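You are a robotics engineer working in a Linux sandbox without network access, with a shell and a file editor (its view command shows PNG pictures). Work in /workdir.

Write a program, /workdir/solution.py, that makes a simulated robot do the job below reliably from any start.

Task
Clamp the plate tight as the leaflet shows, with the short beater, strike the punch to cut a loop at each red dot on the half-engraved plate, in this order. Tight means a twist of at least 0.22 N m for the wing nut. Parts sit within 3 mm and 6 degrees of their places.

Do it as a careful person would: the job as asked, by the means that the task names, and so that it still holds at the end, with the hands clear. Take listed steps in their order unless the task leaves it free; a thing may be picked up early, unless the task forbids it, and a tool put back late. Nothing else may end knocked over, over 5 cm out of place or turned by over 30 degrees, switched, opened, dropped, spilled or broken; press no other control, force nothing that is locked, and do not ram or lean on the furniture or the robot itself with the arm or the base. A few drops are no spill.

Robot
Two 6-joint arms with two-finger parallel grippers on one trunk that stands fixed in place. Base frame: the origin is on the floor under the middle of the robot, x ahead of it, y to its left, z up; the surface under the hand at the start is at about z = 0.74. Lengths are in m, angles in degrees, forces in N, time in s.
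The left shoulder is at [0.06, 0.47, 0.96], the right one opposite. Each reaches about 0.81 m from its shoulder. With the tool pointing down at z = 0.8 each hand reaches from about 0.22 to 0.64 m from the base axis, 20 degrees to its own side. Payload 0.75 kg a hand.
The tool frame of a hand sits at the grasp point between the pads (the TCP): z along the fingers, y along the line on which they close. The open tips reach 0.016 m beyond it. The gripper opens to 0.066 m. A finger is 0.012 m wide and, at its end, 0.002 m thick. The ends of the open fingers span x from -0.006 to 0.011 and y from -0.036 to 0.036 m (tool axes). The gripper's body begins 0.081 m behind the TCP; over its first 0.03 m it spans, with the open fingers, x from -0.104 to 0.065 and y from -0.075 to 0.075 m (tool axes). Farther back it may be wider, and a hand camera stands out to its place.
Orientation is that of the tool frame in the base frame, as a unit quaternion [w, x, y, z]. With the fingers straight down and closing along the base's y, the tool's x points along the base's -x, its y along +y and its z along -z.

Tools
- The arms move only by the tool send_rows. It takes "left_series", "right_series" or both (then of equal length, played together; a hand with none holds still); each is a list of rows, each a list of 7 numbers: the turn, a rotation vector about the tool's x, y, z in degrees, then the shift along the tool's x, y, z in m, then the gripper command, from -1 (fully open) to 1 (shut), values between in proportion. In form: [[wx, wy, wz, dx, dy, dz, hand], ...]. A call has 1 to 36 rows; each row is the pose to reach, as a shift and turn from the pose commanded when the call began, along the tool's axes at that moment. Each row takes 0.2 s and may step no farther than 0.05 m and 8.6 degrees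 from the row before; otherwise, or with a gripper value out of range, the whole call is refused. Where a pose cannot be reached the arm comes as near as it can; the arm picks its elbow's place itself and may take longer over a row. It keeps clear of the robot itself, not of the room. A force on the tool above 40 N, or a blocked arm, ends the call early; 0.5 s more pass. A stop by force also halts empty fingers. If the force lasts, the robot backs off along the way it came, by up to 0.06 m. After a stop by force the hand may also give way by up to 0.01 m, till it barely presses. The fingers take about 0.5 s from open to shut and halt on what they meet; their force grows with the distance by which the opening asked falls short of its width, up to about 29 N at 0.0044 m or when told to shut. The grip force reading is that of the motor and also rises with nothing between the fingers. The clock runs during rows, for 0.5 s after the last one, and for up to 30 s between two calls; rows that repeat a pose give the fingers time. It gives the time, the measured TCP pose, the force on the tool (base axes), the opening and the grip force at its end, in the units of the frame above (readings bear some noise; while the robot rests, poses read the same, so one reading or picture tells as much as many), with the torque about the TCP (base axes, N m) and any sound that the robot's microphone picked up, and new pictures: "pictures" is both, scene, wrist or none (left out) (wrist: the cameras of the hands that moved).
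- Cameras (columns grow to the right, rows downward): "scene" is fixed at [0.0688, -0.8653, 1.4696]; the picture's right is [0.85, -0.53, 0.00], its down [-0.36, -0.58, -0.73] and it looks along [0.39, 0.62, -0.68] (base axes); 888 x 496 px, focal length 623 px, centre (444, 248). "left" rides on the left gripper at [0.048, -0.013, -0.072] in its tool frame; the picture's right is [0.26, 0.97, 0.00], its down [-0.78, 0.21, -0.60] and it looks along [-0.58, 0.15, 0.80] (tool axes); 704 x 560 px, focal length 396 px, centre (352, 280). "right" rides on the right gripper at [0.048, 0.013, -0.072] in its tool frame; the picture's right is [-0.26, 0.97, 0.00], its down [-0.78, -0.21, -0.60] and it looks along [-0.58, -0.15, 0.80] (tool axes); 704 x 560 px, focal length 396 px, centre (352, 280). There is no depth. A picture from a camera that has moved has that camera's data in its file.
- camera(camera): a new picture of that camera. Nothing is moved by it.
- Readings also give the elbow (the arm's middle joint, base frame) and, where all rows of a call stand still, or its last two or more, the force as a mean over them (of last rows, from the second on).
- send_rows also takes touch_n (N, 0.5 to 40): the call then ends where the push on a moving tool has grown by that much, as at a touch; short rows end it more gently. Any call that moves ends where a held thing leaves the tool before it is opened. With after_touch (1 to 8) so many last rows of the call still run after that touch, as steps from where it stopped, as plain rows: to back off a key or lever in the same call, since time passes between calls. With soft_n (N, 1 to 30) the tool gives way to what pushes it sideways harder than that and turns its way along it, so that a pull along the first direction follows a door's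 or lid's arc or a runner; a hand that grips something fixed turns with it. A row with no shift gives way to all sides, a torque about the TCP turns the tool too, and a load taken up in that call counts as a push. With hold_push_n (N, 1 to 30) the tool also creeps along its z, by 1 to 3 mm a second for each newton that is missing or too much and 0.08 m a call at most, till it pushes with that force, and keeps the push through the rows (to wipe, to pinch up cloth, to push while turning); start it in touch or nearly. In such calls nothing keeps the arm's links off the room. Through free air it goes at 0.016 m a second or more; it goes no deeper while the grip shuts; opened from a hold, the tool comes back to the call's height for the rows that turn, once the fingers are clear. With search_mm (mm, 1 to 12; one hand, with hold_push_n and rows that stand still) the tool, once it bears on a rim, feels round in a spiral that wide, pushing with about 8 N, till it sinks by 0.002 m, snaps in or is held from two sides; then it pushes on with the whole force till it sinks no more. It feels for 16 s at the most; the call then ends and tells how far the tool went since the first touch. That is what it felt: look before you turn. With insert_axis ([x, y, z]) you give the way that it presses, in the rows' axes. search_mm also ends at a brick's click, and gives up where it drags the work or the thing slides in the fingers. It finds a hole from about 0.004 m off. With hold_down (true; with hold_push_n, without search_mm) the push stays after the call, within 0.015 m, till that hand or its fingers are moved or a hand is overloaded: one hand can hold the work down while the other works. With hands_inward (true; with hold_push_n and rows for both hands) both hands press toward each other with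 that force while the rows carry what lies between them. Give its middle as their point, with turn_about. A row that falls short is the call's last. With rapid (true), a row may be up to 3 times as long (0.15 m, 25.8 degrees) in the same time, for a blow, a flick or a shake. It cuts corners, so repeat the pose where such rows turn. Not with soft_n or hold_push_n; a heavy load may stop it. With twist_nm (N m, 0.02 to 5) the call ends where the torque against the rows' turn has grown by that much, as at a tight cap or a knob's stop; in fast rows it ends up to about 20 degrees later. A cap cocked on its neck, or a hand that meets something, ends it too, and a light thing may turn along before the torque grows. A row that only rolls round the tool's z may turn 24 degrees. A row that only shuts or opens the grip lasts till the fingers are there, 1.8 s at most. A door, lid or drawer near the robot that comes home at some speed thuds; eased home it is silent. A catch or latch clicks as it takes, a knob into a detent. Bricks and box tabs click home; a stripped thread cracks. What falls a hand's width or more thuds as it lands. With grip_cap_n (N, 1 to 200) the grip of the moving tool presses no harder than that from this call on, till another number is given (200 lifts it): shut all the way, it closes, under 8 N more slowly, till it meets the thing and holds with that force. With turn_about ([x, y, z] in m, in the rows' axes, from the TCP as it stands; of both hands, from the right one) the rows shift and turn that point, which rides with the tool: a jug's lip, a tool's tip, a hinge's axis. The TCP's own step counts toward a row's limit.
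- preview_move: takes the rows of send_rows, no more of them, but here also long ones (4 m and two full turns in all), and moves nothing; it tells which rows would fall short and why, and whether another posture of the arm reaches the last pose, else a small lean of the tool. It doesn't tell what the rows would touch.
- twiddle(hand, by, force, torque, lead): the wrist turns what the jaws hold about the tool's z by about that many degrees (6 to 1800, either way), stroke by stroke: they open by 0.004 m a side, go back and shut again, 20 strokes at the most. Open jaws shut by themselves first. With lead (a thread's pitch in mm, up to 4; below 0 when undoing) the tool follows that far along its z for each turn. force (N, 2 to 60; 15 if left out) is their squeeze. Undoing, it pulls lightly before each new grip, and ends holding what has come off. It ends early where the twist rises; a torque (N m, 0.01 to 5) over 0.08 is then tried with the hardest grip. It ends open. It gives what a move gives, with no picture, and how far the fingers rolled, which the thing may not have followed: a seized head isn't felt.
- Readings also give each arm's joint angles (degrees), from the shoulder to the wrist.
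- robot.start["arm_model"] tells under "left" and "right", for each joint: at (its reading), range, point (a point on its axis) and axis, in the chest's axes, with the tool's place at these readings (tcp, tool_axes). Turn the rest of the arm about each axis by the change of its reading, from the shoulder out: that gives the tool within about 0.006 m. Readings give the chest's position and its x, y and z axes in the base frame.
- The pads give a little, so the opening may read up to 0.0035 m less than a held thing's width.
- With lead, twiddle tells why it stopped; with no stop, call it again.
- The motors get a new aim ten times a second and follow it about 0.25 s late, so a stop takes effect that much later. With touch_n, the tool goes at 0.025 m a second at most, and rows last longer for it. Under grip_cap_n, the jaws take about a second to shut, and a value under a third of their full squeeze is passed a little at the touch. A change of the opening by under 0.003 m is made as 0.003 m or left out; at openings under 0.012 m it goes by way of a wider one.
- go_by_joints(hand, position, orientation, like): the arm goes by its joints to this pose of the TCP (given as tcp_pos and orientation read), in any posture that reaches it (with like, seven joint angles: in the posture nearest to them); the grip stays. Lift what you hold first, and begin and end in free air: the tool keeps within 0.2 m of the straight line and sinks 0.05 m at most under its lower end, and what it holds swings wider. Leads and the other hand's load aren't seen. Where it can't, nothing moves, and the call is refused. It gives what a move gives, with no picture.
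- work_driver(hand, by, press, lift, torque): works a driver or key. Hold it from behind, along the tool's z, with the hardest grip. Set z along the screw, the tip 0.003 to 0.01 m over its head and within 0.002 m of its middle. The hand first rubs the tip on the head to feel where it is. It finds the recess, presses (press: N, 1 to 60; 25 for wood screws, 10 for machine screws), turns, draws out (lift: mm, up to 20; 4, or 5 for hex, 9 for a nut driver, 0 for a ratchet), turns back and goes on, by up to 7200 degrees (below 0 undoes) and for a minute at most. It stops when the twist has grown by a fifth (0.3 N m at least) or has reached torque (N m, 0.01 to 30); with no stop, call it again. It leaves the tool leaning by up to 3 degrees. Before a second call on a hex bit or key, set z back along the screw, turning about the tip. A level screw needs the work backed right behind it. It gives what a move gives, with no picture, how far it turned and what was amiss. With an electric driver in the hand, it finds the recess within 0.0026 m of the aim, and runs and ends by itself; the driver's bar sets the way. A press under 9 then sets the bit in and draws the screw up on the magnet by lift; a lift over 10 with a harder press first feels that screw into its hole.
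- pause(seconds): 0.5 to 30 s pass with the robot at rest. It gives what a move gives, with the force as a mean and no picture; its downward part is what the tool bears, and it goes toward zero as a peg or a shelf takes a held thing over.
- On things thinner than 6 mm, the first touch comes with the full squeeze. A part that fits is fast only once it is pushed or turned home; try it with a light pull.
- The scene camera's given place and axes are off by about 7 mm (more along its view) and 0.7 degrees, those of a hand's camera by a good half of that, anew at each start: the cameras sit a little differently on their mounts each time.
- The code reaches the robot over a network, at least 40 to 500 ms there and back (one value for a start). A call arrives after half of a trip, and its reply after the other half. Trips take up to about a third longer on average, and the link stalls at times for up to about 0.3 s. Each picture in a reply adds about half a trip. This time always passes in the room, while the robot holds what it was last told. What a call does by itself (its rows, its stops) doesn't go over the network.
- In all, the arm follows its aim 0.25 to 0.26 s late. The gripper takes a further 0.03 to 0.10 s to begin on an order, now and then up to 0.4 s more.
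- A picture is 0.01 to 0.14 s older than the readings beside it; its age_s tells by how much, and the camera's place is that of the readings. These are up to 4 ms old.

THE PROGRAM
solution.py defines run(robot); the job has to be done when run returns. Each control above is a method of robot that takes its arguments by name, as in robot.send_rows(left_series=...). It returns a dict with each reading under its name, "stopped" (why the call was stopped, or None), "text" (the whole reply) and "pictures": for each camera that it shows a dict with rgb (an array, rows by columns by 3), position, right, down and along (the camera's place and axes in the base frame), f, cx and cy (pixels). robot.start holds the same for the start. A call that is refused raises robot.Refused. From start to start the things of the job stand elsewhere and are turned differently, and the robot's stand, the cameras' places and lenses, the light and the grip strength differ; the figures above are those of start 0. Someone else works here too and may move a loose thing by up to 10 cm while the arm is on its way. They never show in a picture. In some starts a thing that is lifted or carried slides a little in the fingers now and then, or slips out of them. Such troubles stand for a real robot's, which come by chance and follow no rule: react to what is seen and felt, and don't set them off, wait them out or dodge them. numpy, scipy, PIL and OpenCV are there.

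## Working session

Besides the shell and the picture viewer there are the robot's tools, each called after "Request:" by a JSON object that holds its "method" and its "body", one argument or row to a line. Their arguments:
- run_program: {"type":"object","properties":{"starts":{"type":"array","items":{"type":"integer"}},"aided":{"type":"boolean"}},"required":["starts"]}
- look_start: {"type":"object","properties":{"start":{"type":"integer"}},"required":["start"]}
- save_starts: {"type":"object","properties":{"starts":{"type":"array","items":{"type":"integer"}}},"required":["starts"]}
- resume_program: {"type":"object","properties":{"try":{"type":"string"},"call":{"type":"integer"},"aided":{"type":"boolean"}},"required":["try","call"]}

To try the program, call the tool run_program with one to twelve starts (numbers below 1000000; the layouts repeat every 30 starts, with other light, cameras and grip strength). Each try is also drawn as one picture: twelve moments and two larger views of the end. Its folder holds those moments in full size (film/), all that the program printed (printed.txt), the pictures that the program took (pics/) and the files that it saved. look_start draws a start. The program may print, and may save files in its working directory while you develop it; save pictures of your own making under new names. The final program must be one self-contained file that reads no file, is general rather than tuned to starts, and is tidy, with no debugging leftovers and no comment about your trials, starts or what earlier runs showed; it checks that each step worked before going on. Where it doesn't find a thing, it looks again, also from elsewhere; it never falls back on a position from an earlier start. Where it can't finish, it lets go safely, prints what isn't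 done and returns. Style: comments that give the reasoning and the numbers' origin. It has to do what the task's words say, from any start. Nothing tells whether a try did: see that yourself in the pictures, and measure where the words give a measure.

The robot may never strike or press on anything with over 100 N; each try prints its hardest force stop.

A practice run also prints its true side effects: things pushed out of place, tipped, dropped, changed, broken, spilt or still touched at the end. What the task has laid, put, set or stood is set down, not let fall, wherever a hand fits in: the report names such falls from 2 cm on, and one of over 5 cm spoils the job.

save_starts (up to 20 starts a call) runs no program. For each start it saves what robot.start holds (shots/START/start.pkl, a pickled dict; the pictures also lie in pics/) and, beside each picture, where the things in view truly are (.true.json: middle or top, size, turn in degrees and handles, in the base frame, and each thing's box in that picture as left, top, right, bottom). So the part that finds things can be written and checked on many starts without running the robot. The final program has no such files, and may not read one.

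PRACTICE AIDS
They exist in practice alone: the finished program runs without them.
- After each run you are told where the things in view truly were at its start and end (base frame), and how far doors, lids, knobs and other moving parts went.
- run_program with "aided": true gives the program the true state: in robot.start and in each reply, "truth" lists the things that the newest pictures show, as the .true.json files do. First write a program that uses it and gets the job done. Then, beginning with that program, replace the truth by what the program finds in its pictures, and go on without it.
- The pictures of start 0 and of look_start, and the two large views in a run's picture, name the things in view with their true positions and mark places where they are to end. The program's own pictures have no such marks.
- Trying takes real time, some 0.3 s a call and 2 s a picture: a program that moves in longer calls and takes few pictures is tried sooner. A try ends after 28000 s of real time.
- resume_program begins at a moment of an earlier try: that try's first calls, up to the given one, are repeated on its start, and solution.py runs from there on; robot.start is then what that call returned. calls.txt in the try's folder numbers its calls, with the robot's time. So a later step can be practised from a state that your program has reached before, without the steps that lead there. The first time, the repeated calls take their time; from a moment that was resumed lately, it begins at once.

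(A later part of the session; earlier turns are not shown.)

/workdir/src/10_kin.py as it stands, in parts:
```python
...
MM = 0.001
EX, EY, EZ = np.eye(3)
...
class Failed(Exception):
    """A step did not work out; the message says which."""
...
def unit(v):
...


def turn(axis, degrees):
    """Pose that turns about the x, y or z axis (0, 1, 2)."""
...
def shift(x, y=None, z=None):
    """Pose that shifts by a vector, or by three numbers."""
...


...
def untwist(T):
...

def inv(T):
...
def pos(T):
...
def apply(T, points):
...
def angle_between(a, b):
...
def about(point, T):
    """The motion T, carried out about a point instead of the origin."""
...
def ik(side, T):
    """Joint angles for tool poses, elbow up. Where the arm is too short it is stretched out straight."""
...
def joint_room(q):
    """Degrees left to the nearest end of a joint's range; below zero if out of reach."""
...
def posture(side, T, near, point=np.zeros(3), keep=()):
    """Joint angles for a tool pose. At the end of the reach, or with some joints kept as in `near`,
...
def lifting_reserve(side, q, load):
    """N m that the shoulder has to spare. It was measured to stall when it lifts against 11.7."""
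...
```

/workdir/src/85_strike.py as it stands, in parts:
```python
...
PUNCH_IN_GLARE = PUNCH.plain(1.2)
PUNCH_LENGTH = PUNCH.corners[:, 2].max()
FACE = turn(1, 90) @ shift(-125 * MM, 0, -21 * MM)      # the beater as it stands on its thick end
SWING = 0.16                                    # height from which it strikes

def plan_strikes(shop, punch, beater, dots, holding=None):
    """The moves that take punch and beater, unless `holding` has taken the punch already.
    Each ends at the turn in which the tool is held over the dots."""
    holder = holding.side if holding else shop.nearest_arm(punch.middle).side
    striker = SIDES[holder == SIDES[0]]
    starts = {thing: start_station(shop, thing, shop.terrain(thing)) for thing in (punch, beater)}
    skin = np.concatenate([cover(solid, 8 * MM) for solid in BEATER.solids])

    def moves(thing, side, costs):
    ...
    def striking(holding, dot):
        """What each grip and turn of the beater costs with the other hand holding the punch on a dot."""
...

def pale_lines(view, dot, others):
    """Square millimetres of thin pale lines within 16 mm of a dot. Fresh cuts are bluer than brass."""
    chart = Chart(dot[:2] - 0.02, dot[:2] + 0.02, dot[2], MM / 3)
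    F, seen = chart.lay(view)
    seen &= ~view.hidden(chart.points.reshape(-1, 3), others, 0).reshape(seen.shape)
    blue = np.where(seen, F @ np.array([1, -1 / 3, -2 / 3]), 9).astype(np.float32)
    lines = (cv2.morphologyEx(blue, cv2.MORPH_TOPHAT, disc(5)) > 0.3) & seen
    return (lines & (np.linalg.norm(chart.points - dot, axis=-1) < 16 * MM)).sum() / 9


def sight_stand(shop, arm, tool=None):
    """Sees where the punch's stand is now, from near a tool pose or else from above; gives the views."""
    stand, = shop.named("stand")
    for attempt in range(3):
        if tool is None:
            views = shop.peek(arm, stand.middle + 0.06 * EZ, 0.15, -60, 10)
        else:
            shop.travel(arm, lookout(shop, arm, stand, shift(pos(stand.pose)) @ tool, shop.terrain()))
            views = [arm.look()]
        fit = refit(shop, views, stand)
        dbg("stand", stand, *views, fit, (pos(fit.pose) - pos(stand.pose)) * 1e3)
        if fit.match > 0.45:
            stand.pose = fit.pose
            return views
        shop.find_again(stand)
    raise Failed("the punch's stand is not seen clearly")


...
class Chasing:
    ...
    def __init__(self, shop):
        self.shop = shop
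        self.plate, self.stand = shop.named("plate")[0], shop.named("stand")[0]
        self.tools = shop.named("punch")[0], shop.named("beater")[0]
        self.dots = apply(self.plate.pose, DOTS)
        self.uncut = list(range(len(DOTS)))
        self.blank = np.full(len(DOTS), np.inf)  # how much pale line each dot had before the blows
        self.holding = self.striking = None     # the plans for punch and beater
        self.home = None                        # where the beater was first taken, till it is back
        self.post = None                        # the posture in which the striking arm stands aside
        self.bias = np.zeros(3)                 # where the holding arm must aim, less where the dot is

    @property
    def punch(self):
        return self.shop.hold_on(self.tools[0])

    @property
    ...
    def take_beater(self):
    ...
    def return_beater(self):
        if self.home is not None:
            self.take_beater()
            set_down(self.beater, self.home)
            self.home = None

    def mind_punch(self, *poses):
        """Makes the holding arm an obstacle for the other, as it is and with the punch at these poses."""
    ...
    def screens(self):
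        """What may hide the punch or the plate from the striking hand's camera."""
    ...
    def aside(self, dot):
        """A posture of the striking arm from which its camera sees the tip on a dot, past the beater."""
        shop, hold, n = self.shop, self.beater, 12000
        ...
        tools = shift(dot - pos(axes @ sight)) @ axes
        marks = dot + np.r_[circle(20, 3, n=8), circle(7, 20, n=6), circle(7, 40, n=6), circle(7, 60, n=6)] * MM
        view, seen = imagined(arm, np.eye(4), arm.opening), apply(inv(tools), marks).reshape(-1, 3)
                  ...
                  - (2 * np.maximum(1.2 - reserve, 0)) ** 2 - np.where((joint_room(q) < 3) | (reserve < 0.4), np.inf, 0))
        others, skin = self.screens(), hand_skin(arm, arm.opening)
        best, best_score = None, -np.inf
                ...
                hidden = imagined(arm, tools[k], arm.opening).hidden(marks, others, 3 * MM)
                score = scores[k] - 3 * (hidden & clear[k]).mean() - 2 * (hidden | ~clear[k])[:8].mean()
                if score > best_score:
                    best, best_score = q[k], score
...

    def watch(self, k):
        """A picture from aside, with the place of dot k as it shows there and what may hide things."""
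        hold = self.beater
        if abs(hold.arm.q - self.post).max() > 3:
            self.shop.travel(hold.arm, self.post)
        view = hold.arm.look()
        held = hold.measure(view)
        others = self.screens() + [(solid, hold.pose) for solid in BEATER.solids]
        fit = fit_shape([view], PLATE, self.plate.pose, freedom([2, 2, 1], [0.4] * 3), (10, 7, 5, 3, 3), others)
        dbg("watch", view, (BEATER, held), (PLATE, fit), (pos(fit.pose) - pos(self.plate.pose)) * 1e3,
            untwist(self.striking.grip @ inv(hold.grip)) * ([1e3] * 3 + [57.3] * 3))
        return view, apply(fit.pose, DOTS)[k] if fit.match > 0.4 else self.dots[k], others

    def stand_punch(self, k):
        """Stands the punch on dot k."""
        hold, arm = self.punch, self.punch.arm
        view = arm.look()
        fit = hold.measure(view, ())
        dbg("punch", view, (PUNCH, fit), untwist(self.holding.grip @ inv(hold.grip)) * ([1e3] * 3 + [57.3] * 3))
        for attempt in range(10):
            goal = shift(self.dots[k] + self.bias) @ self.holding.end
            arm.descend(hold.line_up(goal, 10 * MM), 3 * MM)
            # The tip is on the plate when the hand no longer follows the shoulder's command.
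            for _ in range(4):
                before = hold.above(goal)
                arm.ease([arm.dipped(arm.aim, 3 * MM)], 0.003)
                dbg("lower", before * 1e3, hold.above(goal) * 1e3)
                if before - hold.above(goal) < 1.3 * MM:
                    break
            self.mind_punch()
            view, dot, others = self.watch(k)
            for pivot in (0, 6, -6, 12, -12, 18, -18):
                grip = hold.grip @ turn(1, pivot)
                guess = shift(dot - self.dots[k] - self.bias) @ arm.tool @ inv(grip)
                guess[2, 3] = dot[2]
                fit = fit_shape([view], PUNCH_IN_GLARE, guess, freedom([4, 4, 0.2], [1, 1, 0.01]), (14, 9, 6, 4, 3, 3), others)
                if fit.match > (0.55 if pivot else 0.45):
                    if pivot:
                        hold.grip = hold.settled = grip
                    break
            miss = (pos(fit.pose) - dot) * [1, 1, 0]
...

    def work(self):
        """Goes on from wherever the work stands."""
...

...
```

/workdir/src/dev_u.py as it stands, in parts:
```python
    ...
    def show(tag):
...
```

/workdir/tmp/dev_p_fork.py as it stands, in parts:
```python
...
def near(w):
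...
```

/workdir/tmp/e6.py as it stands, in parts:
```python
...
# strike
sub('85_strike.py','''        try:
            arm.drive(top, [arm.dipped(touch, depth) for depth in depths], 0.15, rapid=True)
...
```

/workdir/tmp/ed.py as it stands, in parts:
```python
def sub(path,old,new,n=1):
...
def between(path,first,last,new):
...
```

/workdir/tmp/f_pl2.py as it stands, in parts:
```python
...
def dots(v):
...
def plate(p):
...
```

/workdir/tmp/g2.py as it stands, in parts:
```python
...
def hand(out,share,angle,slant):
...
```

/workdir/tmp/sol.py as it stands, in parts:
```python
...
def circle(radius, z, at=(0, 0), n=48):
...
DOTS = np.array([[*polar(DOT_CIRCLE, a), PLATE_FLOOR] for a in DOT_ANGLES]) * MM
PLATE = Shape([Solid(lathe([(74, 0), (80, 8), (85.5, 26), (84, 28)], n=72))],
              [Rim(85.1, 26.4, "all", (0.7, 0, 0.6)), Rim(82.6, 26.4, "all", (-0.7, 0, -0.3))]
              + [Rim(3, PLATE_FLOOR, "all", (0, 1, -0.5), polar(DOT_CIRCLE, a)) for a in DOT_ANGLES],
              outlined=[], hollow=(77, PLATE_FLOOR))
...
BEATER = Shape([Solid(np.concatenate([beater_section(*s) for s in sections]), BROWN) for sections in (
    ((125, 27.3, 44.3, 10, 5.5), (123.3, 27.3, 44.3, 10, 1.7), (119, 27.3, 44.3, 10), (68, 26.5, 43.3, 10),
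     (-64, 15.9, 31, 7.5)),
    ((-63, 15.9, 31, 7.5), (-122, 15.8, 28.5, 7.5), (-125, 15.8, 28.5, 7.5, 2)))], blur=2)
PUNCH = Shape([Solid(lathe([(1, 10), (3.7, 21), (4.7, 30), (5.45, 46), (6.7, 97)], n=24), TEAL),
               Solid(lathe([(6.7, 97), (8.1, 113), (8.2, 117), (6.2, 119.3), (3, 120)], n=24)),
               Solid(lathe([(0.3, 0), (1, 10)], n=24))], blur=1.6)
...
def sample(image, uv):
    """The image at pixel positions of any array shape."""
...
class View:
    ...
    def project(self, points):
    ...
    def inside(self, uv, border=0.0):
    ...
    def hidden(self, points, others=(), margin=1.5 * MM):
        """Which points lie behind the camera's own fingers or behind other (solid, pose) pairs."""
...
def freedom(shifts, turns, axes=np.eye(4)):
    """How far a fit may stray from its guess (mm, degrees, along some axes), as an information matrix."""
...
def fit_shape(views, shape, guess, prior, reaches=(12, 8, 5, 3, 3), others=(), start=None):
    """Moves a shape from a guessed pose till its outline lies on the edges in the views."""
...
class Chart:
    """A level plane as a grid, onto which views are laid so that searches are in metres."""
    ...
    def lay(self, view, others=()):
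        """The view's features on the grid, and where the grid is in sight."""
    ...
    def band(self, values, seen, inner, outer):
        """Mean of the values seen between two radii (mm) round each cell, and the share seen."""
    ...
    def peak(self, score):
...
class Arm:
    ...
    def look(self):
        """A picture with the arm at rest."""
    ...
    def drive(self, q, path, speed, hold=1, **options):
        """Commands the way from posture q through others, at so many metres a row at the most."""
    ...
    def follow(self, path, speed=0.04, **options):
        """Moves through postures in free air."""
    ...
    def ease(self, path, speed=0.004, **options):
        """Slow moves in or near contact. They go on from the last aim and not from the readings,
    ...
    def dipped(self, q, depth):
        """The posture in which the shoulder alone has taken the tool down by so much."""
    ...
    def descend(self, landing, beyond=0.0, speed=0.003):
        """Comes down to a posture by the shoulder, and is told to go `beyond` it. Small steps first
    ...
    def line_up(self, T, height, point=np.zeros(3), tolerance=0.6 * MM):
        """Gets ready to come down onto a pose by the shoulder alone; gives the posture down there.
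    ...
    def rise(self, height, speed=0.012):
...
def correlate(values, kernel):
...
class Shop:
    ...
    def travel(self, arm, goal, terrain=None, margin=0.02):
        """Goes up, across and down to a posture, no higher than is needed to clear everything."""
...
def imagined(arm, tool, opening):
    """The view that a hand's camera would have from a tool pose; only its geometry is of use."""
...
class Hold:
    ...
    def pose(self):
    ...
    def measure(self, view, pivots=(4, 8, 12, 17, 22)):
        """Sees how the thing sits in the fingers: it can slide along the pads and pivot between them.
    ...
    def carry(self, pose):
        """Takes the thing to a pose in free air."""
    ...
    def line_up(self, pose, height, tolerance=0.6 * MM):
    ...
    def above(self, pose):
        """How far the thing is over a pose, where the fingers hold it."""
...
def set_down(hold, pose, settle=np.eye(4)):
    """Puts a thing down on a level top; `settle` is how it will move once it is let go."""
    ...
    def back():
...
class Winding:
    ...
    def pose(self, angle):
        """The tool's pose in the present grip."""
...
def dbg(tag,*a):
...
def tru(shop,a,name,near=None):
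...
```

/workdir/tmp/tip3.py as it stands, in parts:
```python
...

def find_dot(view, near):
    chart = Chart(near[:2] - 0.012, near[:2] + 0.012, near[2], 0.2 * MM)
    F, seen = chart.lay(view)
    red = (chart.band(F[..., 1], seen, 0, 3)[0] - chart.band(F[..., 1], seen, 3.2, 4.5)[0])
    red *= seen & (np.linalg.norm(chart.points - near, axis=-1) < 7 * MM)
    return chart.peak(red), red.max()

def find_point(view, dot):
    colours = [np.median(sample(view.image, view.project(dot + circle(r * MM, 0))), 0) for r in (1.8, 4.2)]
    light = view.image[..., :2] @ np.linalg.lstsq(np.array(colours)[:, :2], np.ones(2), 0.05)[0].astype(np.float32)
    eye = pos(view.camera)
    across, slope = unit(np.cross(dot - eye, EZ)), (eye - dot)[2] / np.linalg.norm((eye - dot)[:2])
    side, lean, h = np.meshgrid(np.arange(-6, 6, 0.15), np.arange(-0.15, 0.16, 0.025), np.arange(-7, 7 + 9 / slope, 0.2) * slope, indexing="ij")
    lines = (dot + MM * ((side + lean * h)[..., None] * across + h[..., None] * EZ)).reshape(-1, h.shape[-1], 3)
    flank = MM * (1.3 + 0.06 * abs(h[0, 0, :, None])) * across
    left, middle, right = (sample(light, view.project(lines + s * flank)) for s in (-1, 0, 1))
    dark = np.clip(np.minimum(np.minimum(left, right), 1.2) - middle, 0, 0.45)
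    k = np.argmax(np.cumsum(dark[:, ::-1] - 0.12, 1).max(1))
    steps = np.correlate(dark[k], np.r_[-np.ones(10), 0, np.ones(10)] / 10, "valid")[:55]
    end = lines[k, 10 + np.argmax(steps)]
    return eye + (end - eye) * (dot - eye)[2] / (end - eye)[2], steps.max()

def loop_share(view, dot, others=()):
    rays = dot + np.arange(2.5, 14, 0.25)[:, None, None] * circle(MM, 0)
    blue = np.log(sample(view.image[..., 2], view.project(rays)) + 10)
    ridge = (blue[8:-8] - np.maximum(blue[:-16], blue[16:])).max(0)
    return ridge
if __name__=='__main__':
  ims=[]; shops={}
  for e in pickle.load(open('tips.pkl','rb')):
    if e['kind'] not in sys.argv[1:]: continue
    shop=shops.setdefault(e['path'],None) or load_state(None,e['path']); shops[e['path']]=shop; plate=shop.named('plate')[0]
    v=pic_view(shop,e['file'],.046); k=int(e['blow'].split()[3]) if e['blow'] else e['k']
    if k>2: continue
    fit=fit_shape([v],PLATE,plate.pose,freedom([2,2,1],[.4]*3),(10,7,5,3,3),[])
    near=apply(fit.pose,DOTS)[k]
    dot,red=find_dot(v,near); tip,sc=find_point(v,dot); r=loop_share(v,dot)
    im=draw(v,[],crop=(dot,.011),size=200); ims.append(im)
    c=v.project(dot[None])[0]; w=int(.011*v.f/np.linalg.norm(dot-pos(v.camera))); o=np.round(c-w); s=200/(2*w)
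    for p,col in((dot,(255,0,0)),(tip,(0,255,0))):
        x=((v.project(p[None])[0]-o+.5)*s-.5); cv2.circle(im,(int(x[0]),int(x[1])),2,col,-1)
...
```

View /workdir/tmp/b.png

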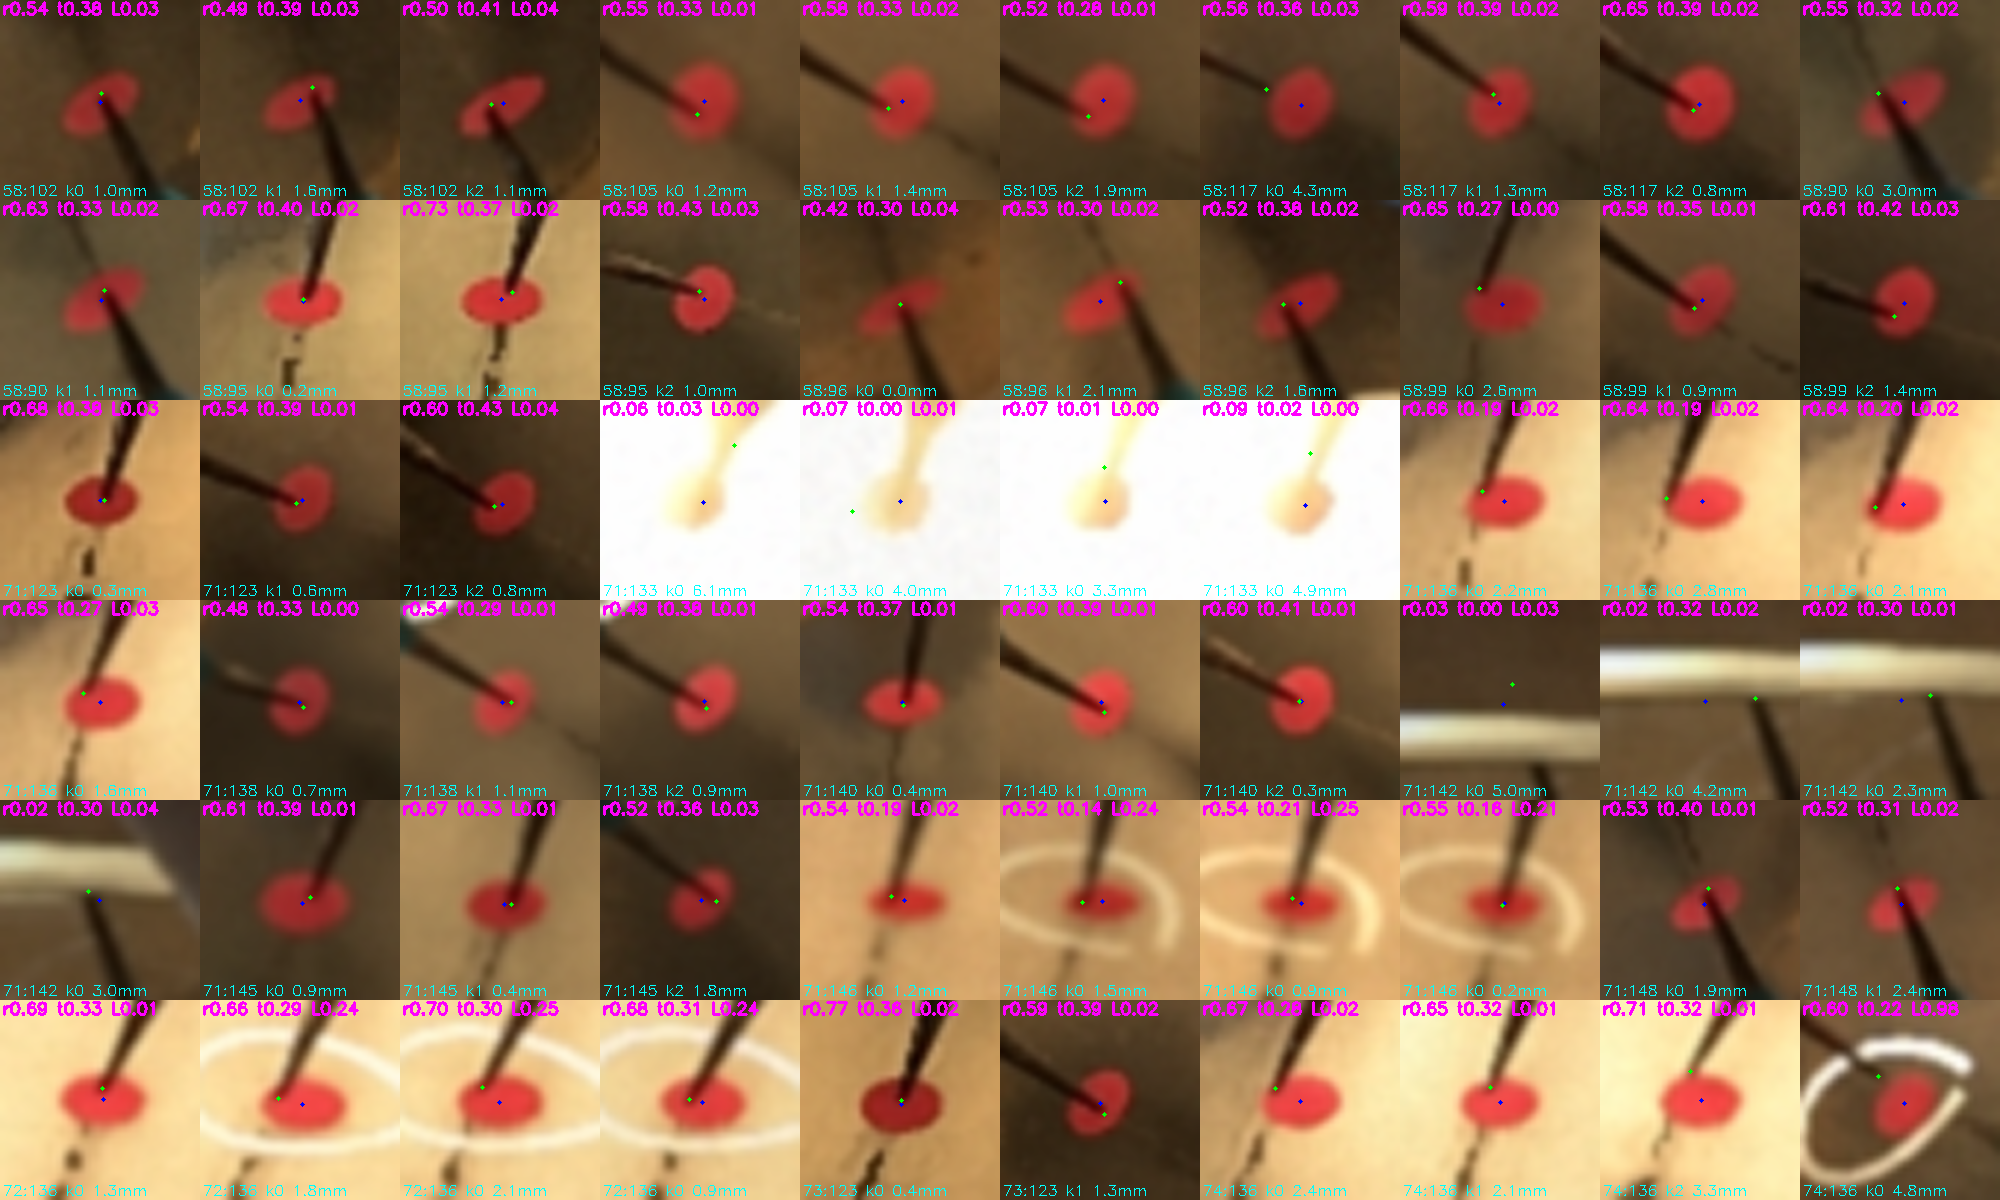

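View /workdir/tmp/a.png

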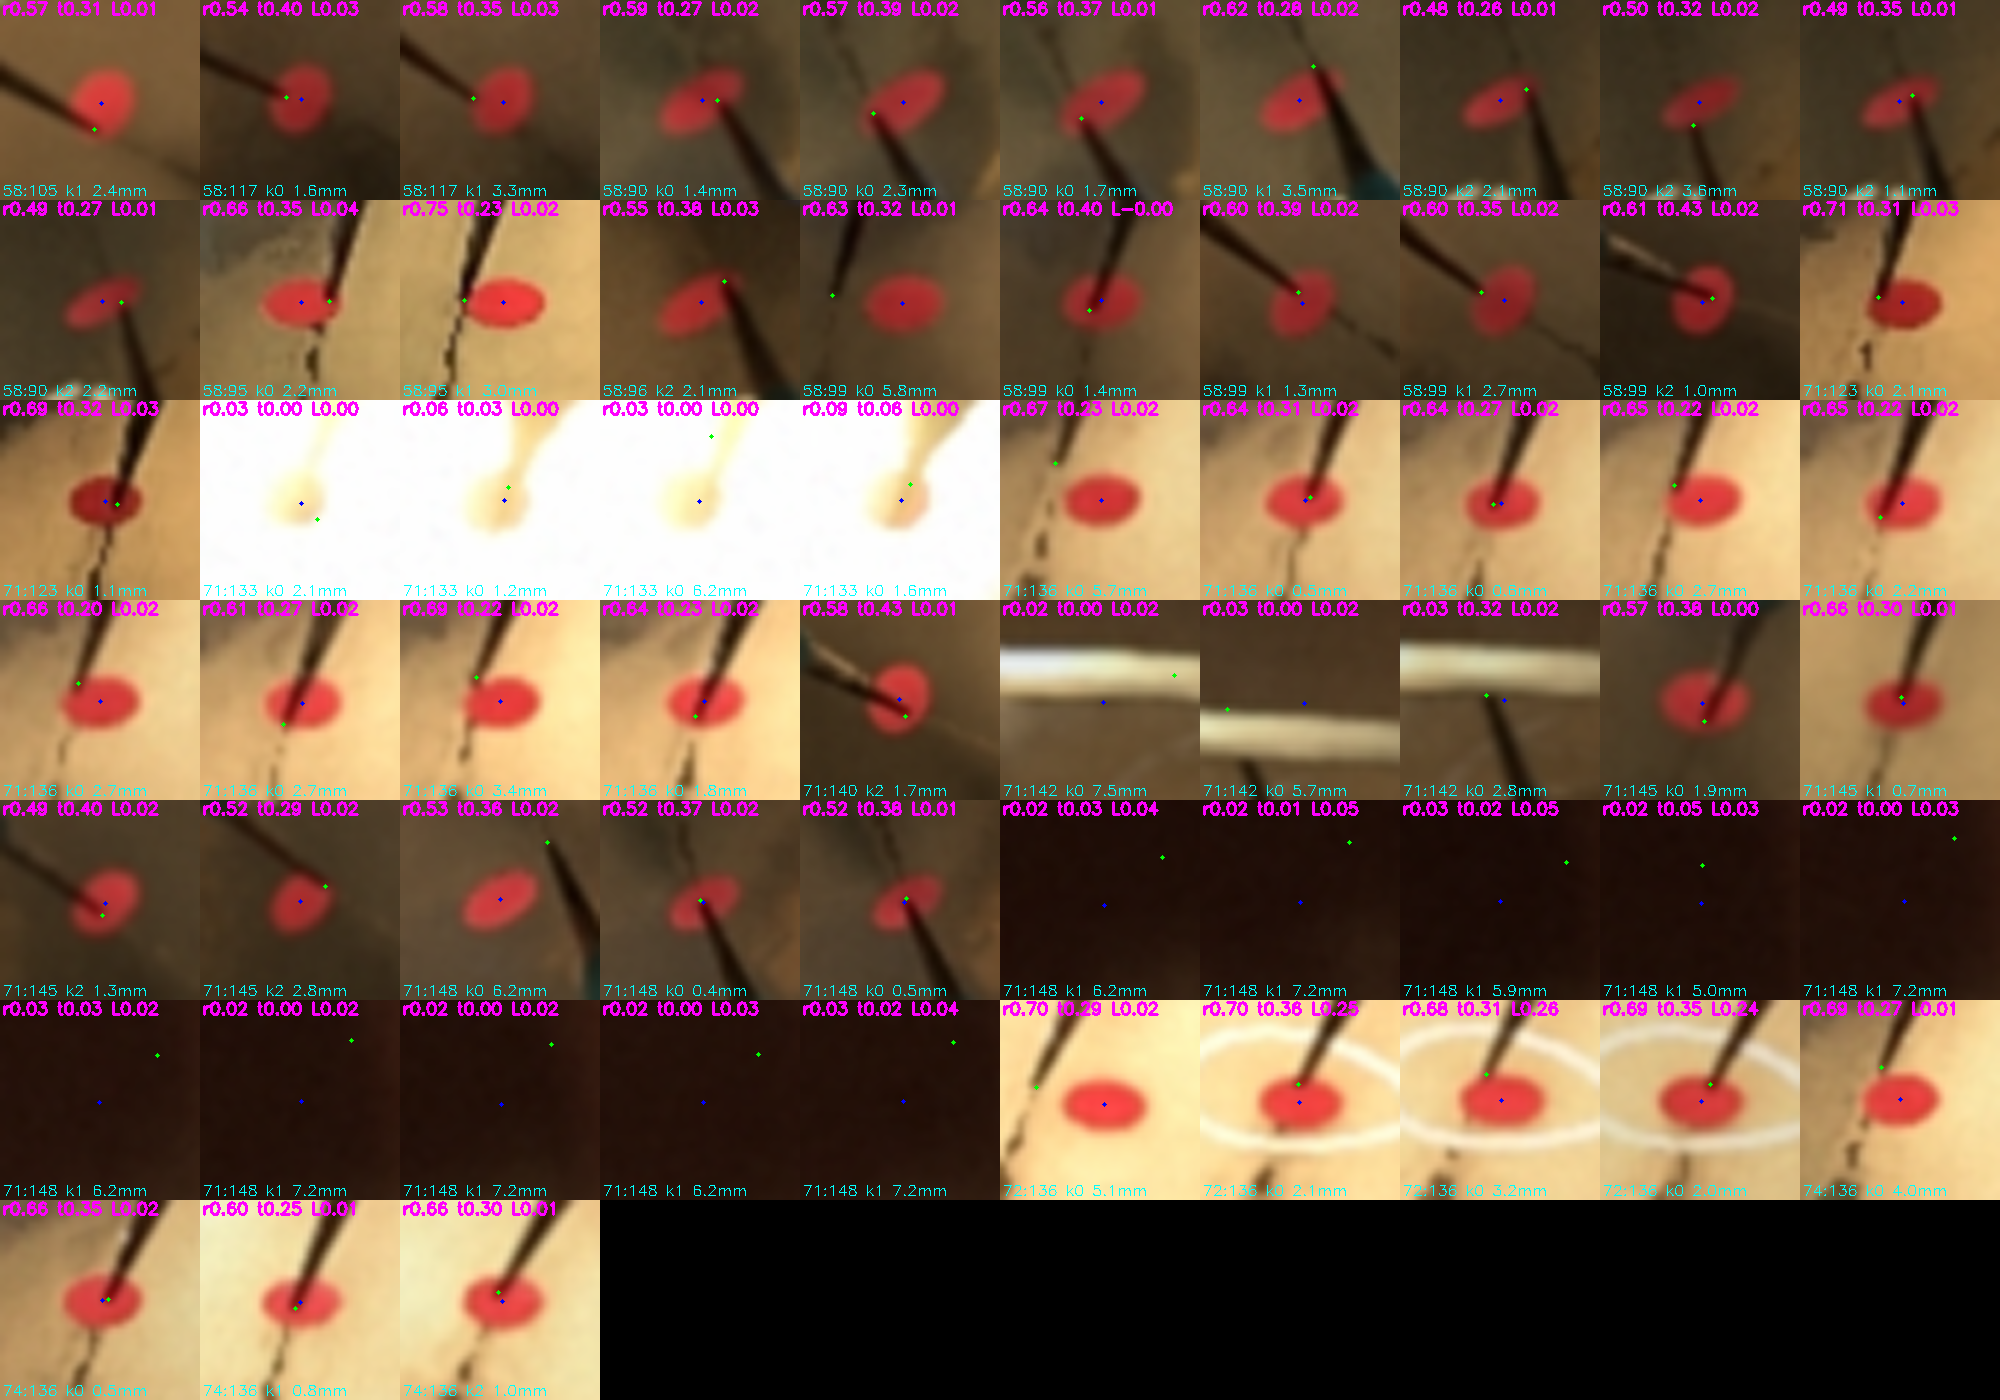

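```bash
cd /workdir/tmp && cp -r ../src src_bak_s14 && cat ed.py && python3 - <<'EOF'
from ed import *
F='85_strike.py'
between(F,'def pale_lines','def sight_stand','''def find_dot(view, near):
    """The middle of a red dot, 6 mm across, and by how much it is redder than the brass round it."""
    chart = Chart(near[:2] - 0.012, near[:2] + 0.012, near[2], 0.2 * MM)
    F, seen = chart.lay(view)
    redder = chart.band(F[..., 1], seen, 0, 3)[0] - chart.band(F[..., 1], seen, 3.2, 4.5)[0]
    redder *= seen & (np.linalg.norm(chart.points - near, axis=-1) < 7 * MM)
    return chart.peak(redder), redder.max()


def find_point(view, dot, near):
    """Where the punch's dark point ends on the plate, within 5 mm of a guess; None if it does not show."""
    # In this mix of red and green, dot and brass are equally bright.
    colours = [np.median(sample(view.image, view.project(dot + circle(r * MM, 0))), 0)[:2] for r in (1.8, 4.2)]
    light = view.image[..., :2] @ np.linalg.lstsq(colours, np.ones(2), 0.05)[0].astype(np.float32)
    # Nearly upright lines in a plane that faces the camera: the point is the one that stays dark longest.
    eye = pos(view.camera)
    across, slope = unit(np.cross(near - eye, EZ)), (eye - near)[2] / np.linalg.norm((eye - near)[:2])
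    side, lean, up = np.meshgrid(np.arange(-5, 5, 0.15), np.arange(-0.15, 0.16, 0.025),
                                 np.arange(-7, 7 + 9 / slope, 0.2) * slope, indexing="ij")
    lines = (near + MM * ((side + lean * up)[..., None] * across + up[..., None] * EZ)).reshape(-1, up.shape[-1], 3)
    flank = MM * (1.3 + 0.06 * abs(up[0, 0, :, None])) * across
    left, middle, right = (sample(light, view.project(lines + s * flank)) for s in (-1, 0, 1))
    dark = np.clip(np.minimum(np.minimum(left, right), 1.2) - middle, 0, 0.45)
    k = np.argmax(np.cumsum(dark[:, ::-1] - 0.12, 1).max(1))
    steps = np.correlate(dark[k], np.r_[-np.ones(10), 0, np.ones(10)] / 10, "valid")[:51]
    ray = lines[k, 10 + np.argmax(steps)] - eye
    return eye + ray * (near - eye)[2] / ray[2] if steps.max() > 0.1 else None


def shows_loop(view, dot, others):
    """Whether a pale line runs round a dot; None if too much of the brass there is hidden or in glare."""
    rays = dot + np.arange(2.5, 14, 0.25)[:, None, None] * circle(MM, 0)
    blue = sample(view.image[..., 2], view.project(rays))
    clear = view.inside(view.project(rays[30])) & ~view.hidden(rays[30], others) & (blue[-12:].min(0) < 215)
    # A fresh cut is a quarter bluer than even the brightest brass 2 mm beside it; grain is under a tenth.
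    ridges = ((blue[8:-8] + 10) / (np.maximum(blue[:-16], blue[16:]) + 10)).max(0)
    dbg("ridge", clear.mean(), np.median(ridges[clear]) if clear.any() else 0.0)
    return bool(np.median(ridges[clear]) > 1.12) if clear.mean() > 0.55 else None


def turn_back(hold, home):
    """A blow can swing the beater round in the fingers till its thick end meets the hand. So the hand
    comes down on an arc about the thin end, which stays on the table and turns it back."""
    arm, tool, skin = hold.arm, home @ hold.grip, hold.skin
    swings = about(BEATER.corners[:, 0].min() * EX, turn(1, np.arange(-70, -5, 10)))
    arc = shift(pos(home @ swings @ hold.grip) - pos(tool)) @ tool
    hold.skin = np.r_[skin, apply(about(pos(hold.grip), turn(1, -55)), skin)]
    hold.carry(shift(0.03 * EZ) @ arc[0] @ inv(hold.grip))
    hold.skin = skin
    arm.follow([posture(arm.side, T, arm.q) for T in arc], 0.01)


''')
sub(F,'''        self.blank = np.full(len(DOTS), np.inf)  # how much pale line each dot had before the blows
''','')
sub(F,'''        self.post = None                        # the posture in which the striking arm stands aside
''','''        self.post = None                        # the posture in which the striking arm stands aside
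        self.poor = []                          # directions from which the dots showed badly
''')
sub(F,'''            self.take_beater()
            set_down(self.beater, self.home)
''','''            self.take_beater()
            if self.beater.measure(self.beater.arm.look()).match < 0.45:
                turn_back(self.beater, self.home)
            set_down(self.beater, self.home)
''')
between(F,'        marks = dot + np.r_[circle(20','        others, skin = self.screens()','''        marks = dot + np.r_[circle(5, 0, n=4), circle(13, 0, n=8), circle(7, 20, n=4), circle(7, 45, n=4)] * MM
        view, seen = imagined(arm, np.eye(4), arm.opening), apply(inv(tools), marks).reshape(-1, 3)
        beater = [(solid, inv(hold.grip)) for solid in BEATER.solids]
        clear = (view.inside(view.project(seen), 20) & ~view.hidden(seen, beater, 3 * MM)).reshape(n, -1)
        # The lines of sight have to come out of the plate inside its rim.
        eyes, rim = pos(tools @ arm.mount), pos(self.plate.pose) + 0.03 * EZ
        rays = eyes[:, None] - marks
        exits = marks + rays * np.maximum(rim - marks, 0)[:, 2:] / np.maximum(rays[..., 2:], MM)
        clear &= np.linalg.norm((exits - rim)[..., :2], axis=-1) < PLATE.hollow[0] * MM + 3 * MM
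        q = ik(arm.side, tools)
        far = abs(q - ik(arm.side, shift(dot + PUNCH_LENGTH * EZ) @ self.striking.end @ FACE @ hold.grip)).max(1)
        reserve = lifting_reserve(arm.side, q, arm.load)
        # Seen from straight above, the plate mirrors the ceiling lights.
        scores = (3 * clear.mean(1) - 5 * distance - abs(angle_between(eyes - dot, EZ) - 48) / 25 - (far / 90) ** 2
                  - (2 * np.maximum(1.2 - reserve, 0)) ** 2 - sum(2 * np.exp(-(angle_between(eyes - dot, way) / 18) ** 2)
                                                                  for way in self.poor))
        scores[(joint_room(q) < 3) | (reserve < 0.4) | ~clear[:, :4].all(1)] = -np.inf
''')
sub(F,'''                score = scores[k] - 3 * (hidden & clear[k]).mean() - 2 * (hidden | ~clear[k])[:8].mean()
''','''                score = scores[k] - 3 * (hidden & clear[k]).mean() - 3 * (hidden | ~clear[k])[:12].mean()
''')
between(F,'    def watch(self, k):','    def work(self):','''    def watch(self, k):
        """Looks from aside till dot k shows well. Gives the view, the dot's place there, what may hide
        things, and whether its loop is cut."""
        for attempt in range(6):
            hold = self.beater
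            self.post = self.aside(self.dots[k]) if self.post is None else self.post
            if abs(hold.arm.q - self.post).max() > 3:
                self.shop.travel(hold.arm, self.post)
            view = hold.arm.look()
            held = hold.measure(view)
            others = self.screens() + [(solid, hold.pose) for solid in BEATER.solids]
            fit = fit_shape([view], PLATE, self.plate.pose, freedom([2, 2, 1], [0.4] * 3), (10, 7, 5, 3, 3), others)
            dot, redder = find_dot(view, apply(fit.pose, DOTS)[k] if fit.match > 0.4 else self.dots[k])
            cut = shows_loop(view, dot, others)
            dbg("watch", view, (BEATER, held), (PLATE, fit), float(redder), cut, (dot - self.dots[k]) * 1e3,
                untwist(self.striking.grip @ inv(hold.grip)) * ([1e3] * 3 + [57.3] * 3))
            # A dot is redder by 0.4 to 0.8, but by under 0.1 where the plate mirrors a lamp.
            if redder > 0.3 and cut is not None:
                return view, dot, others, cut
            self.post = None
            if held.match < 0.45:
                self.return_beater()
                self.take_beater()
            else:
                self.poor.append(pos(view.camera) - dot)
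        raise Failed("a dot on the plate is not seen clearly")

    def sight_tip(self, view, offset, dot, others):
        """Where the punch's tip stands, and whether that is exact. `offset` is how the two arms differ."""
        hold = self.punch
        for pivot in (0, 6, -6, 12, -12, 18, -18):
            grip = hold.grip @ turn(1, pivot)
            guess = shift(offset) @ hold.arm.tool @ inv(grip)
            guess[2, 3] = dot[2]
            fit = fit_shape([view], PUNCH_IN_GLARE, guess, freedom([4, 4, 0.2], [2, 2, 0.01]), (14, 9, 6, 4, 3, 3), others)
            if fit.match > (0.55 if pivot else 0.45):
                dbg("tip", view, (PUNCH, fit), pivot, (pos(fit.pose) - dot) * 1e3, angle_between(fit.pose[:3, 2], EZ))
                if pivot:
                    hold.grip = hold.settled = grip
                point = None if pivot else find_point(view, dot, pos(fit.pose))
                return pos(fit.pose) if point is None else point, point is not None
        point = find_point(view, dot, dot)
        return point, point is not None

    def stand_punch(self, k):
        """Stands the punch on dot k; gives False if the loop there turns out to be cut already."""
        hold, arm = self.punch, self.punch.arm
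        view = arm.look()
        fit = hold.measure(view, ())
        dbg("punch", view, (PUNCH, fit), untwist(self.holding.grip @ inv(hold.grip)) * ([1e3] * 3 + [57.3] * 3))
        for attempt in range(12):
            goal = shift(self.dots[k] + self.bias) @ self.holding.end
            arm.descend(hold.line_up(goal, 10 * MM), 3 * MM)
            # The tip is on the plate when the hand no longer follows the shoulder's command.
            for _ in range(4):
                before = hold.above(goal)
                arm.ease([arm.dipped(arm.aim, 3 * MM)], 0.003)
                dbg("lower", before * 1e3, hold.above(goal) * 1e3)
                if before - hold.above(goal) < 1.3 * MM:
                    break
            self.mind_punch()
            view, dot, others, cut = self.watch(k)
            if cut:
                return False
            tip, exact = self.sight_tip(view, dot - self.dots[k] - self.bias, dot, others)
            if tip is not None:
                miss = (tip - dot) * [1, 1, 0]
                self.bias = pos(hold.pose) - self.dots[k] - miss
                dbg("miss", exact, miss * 1e3, (pos(hold.pose) - pos(goal)) * 1e3, arm.force, self.bias * 1e3, tru(self.shop, self.beater.arm, 'punch'))
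                # The joints' jumps scatter the tip by about a millimetre; the dot's radius is three.
                if exact and np.linalg.norm(miss) < (1.1 + 0.15 * attempt) * MM:
                    return True
            if not exact and attempt % 3 == 2:
                self.look_elsewhere(view, dot)
            arm.rise(10 * MM, 0.006)
        raise Failed("the punch does not come to stand on its dot")

    def look_elsewhere(self, view, dot):
        self.post = None
        self.poor.append(pos(view.camera) - dot)

    def blow(self, beyond):
        """One blow, by the shoulder alone. The arm trails its command by a quarter of a second, so the
        command goes some way beyond the punch's head for the beater to be at speed when it gets there."""
        hold, arm = self.beater, self.beater.arm
        head = shift(pos(self.punch.pose @ shift(PUNCH_LENGTH * EZ)) - self.bias) @ self.striking.end @ FACE
        touch = posture(arm.side, head @ hold.grip, arm.q)
        top = arm.dipped(touch, -SWING)
        self.shop.travel(arm, top)
        with contextlib.suppress(Stopped):      # the blow has landed all the same
            arm.drive(top, [arm.dipped(touch, depth) for depth in blow_depths(beyond)], 0.15, rapid=True)
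        if arm.reply["stopped"]: dbg("STOP", arm.reply["stopped"])
        arm.follow([top], 0.03)

    def cut(self, k):
        """Strikes, harder each time, till a loop shows round dot k."""
        goal = shift(self.dots[k] + self.bias) @ self.holding.end
        self.mind_punch(goal, shift(0.02 * EZ) @ goal)
        self.post = self.aside(self.dots[k])
        self.shop.travel(self.beater.arm, self.post)
        for beyond in (0.05, 0.06, 0.07, 0.08, 0.08):
            cut = not self.stand_punch(k)
            if not cut:
                self.blow(beyond)
                view, dot, _, cut = self.watch(k)
                dbg("blow", k, beyond, cut, tru(self.shop, self.beater.arm, 'punch'), tru(self.shop, self.beater.arm, 'plate'))
                if not cut and beyond > 0.05:
                    self.look_elsewhere(view, dot)
            self.punch.arm.rise(0.015, 0.006)
            self.mind_punch()
            if cut:
                return self.uncut.remove(k)
        raise Failed("the blows cut no loop")

''')
sub(F,'''            self.post = None
            if held.match < 0.45:
                self.return_beater()
                self.take_beater()
            else:
                self.poor.append(pos(view.camera) - dot)
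''','''            self.look_elsewhere(view, dot)
            if held.match < 0.45:
                self.poor.pop()                 # it was the beater that was in the way
                self.return_beater()
                self.take_beater()
''')
sub(F,'''def plan_strikes(''','''def blow_depths(beyond):
    return [beyond - 0.13, beyond, beyond, -0.015]


def plan_strikes(''')
EOF
grep -n "^EX\|EX, EY\|def about" -A3 ../src/10_kin.py | head -20
```

```text
def sub(path,old,new,n=1):
    path='/workdir/src/'+path; s=open(path).read(); assert s.count(old)==n,(path,old,s.count(old)); open(path,'w').write(s.replace(old,new))
def between(path,first,last,new):
    path='/workdir/src/'+path; s=open(path).read(); assert s.count(first)==1,(first,s.count(first)); a=s.index(first); b=len(s) if last is None else s.index(last,a+1)
    open(path,'w').write(s[:a]+new+s[b:])
14:EX, EY, EZ = np.eye(3)
15-TABLE = 0.74                                   # height of the table top, from the task
16-
17-
--
105:def about(point, T):
106-    """The motion T, carried out about a point instead of the origin."""
107-    return shift(point) @ T @ shift(-np.asarray(point))
108-
```

```bash
cd /workdir/tmp && ls -t *.py | head -30; cat blow2.py; grep -l "plan_strikes" *.py; cat ../src/65_places.py
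```

```text
tip3.py
sol.py
dev_p_fork.py
e1.py
shares.py
dev_p_blows.py
loop1.py
tipdata.py
tip2.py
tip1.py
blow2.py
blow1.py
e6.py
e5.py
far2.py
e4.py
far3.py
e3.py
e2.py
top.py
w1.py
far.py
straps.py
lint.py
sv.py
t1.py
ed.py
seq.py
a6.py
a5.py
from rv import *
import sol
from scipy.spatial import cKDTree
sol.LOG=lambda s:None
skin=np.concatenate([cover(s,4*MM) for s in BEATER.solids])
names=['fore','rail','cam','d405','wrist','f1','f2']
def parts(side,q,o): return [apply(T,cover(x,5*MM)) for S,T in arm_shapes(side,q,o) for x in S.solids]
for r,n in (('71:136','tight'),('71:136','p2'),('71:123','tight'),('71:142','tight'),('71:146','tight'),('71:133','tight'),('71:148','tight'),('71:138','tight'),('71:145','tight'),('71:140','tight')):
    shop=state(r,n); c=Chasing(shop)
    h,s=plan_strikes(shop,*c.tools,c.dots)
    head=shift(c.dots[0]+PUNCH_LENGTH*EZ)@s.end@FACE
    q=ik(s.side,head@s.grip)
    H=shift(c.dots[0])@h.end@h.grip
    qh=ik(h.side,H); theirs=[cKDTree(p) for p in parts(h.side,qh,.01)]
    out=''
    for d in (-.04,0,.03,.058,.078):
        mine=parts(s.side,shop.arms[s.side].dipped(q,d),.046)
        D=np.array([[t.query(m)[0].min() for t in theirs] for m in mine]); i,j=np.unravel_index(D.argmin(),D.shape)
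        out+=' | %d: %.0f %s-%s'%(d*1e3,D.min()*1e3,names[i],names[j])
    print(r,n,out)
blow1.py
blow2.py
f1.py
p4.py
sol.py
z10.py
z6.py
z7.py


# ----------------------------------------------------------------------------------------------
# The clamp as the leaflet shows it, in the block's frame and in the leaflet's order. Of three
# like parts the far one comes first, while the hand can still lean over the near places.
# ----------------------------------------------------------------------------------------------

class Place:
    """Where a part belongs. `entry`: how many mm over that it meets the rim or stud that guides it;
    nothing guides the plate."""

    def __init__(self, name, station, radius, height, entry, skew=0):
        self.name, self.entry = name, entry * MM
        self.pose = turn(2, station) @ shift(radius * MM, 0, height * MM) @ turn(2, skew)
        self.thing = None

    def choices(self):
        """The poses in which the part may be brought, and what each costs."""
        if self.name == "nut":
            return self.pose @ turn(2, np.arange(0, 180, 7.5)), None
        if self.name == "post":
            # The far one is reached only with the stud between the fingers and the hand close over
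            # the plate's rim. Half way in it is guided enough to be let go.
            rises, spins = np.repeat([0, 2.5, 5], 3), np.tile([0, 2.5, 5], 3)
            return self.pose @ shift(0, 0, rises * MM) @ turn(2, spins), rises / 8
        return self.pose, None

    def met_by(self, pose):
        """Whether a part at this pose is in place, by two thirds of the 3 mm and 6 degrees allowed."""
        off = inv(self.pose) @ pose
        period = {"plate": 360, "strap": 180}.get(self.name)
        slanted = min(angle_between(off[:3, 2], [EZ, -EZ]))
        dbg("met", self.name, pos(off) * 1e3, slanted, heading(off[:3, 0]))
        if self.name == "nut":                  # it hangs loosely on its stud as yet
            return np.linalg.norm(pos(off)) < 4 * MM and slanted < 10
        # Heights are seen less well from above; a part that rests on a rim is at least 4.7 mm too high.
        return (np.linalg.norm(pos(off)[:2]) < 2.2 * MM and pos(off)[2] < 3 * MM and slanted < 4
                and not (period and abs(wrap(heading(off[:3, 0]), period)) > 4))

    def claim(self, thing, pose):
        thing.placed = self.met_by(pose)
        self.thing = thing if thing.placed else None


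STRAP_TOP, NUT_LOOSE = 52, 59.3                 # mm; a nut slides down its stud that far by itself
STRAP_SKEW = 2.5                                # degrees; tightening drags a strap about that far back


def leaflet_places():
    return ([Place("anvil", 0, 0, 0, 5.3), Place("ring", 0, 0, 0, 4.7), Place("plate", 0, 0, 12, 0)]
            + [Place("post", a, SOCKET_CIRCLE, 0, SOCKET_HEIGHT) for a in STATIONS]
            + [Place("strap", a, STUD_CIRCLE, 40, STUD_HEIGHT - 40, STRAP_SKEW) for a in STATIONS]
            + [Place("nut", a, STUD_CIRCLE, NUT_LOOSE + 1, STUD_HEIGHT - NUT_LOOSE - 1) for a in STATIONS])
```

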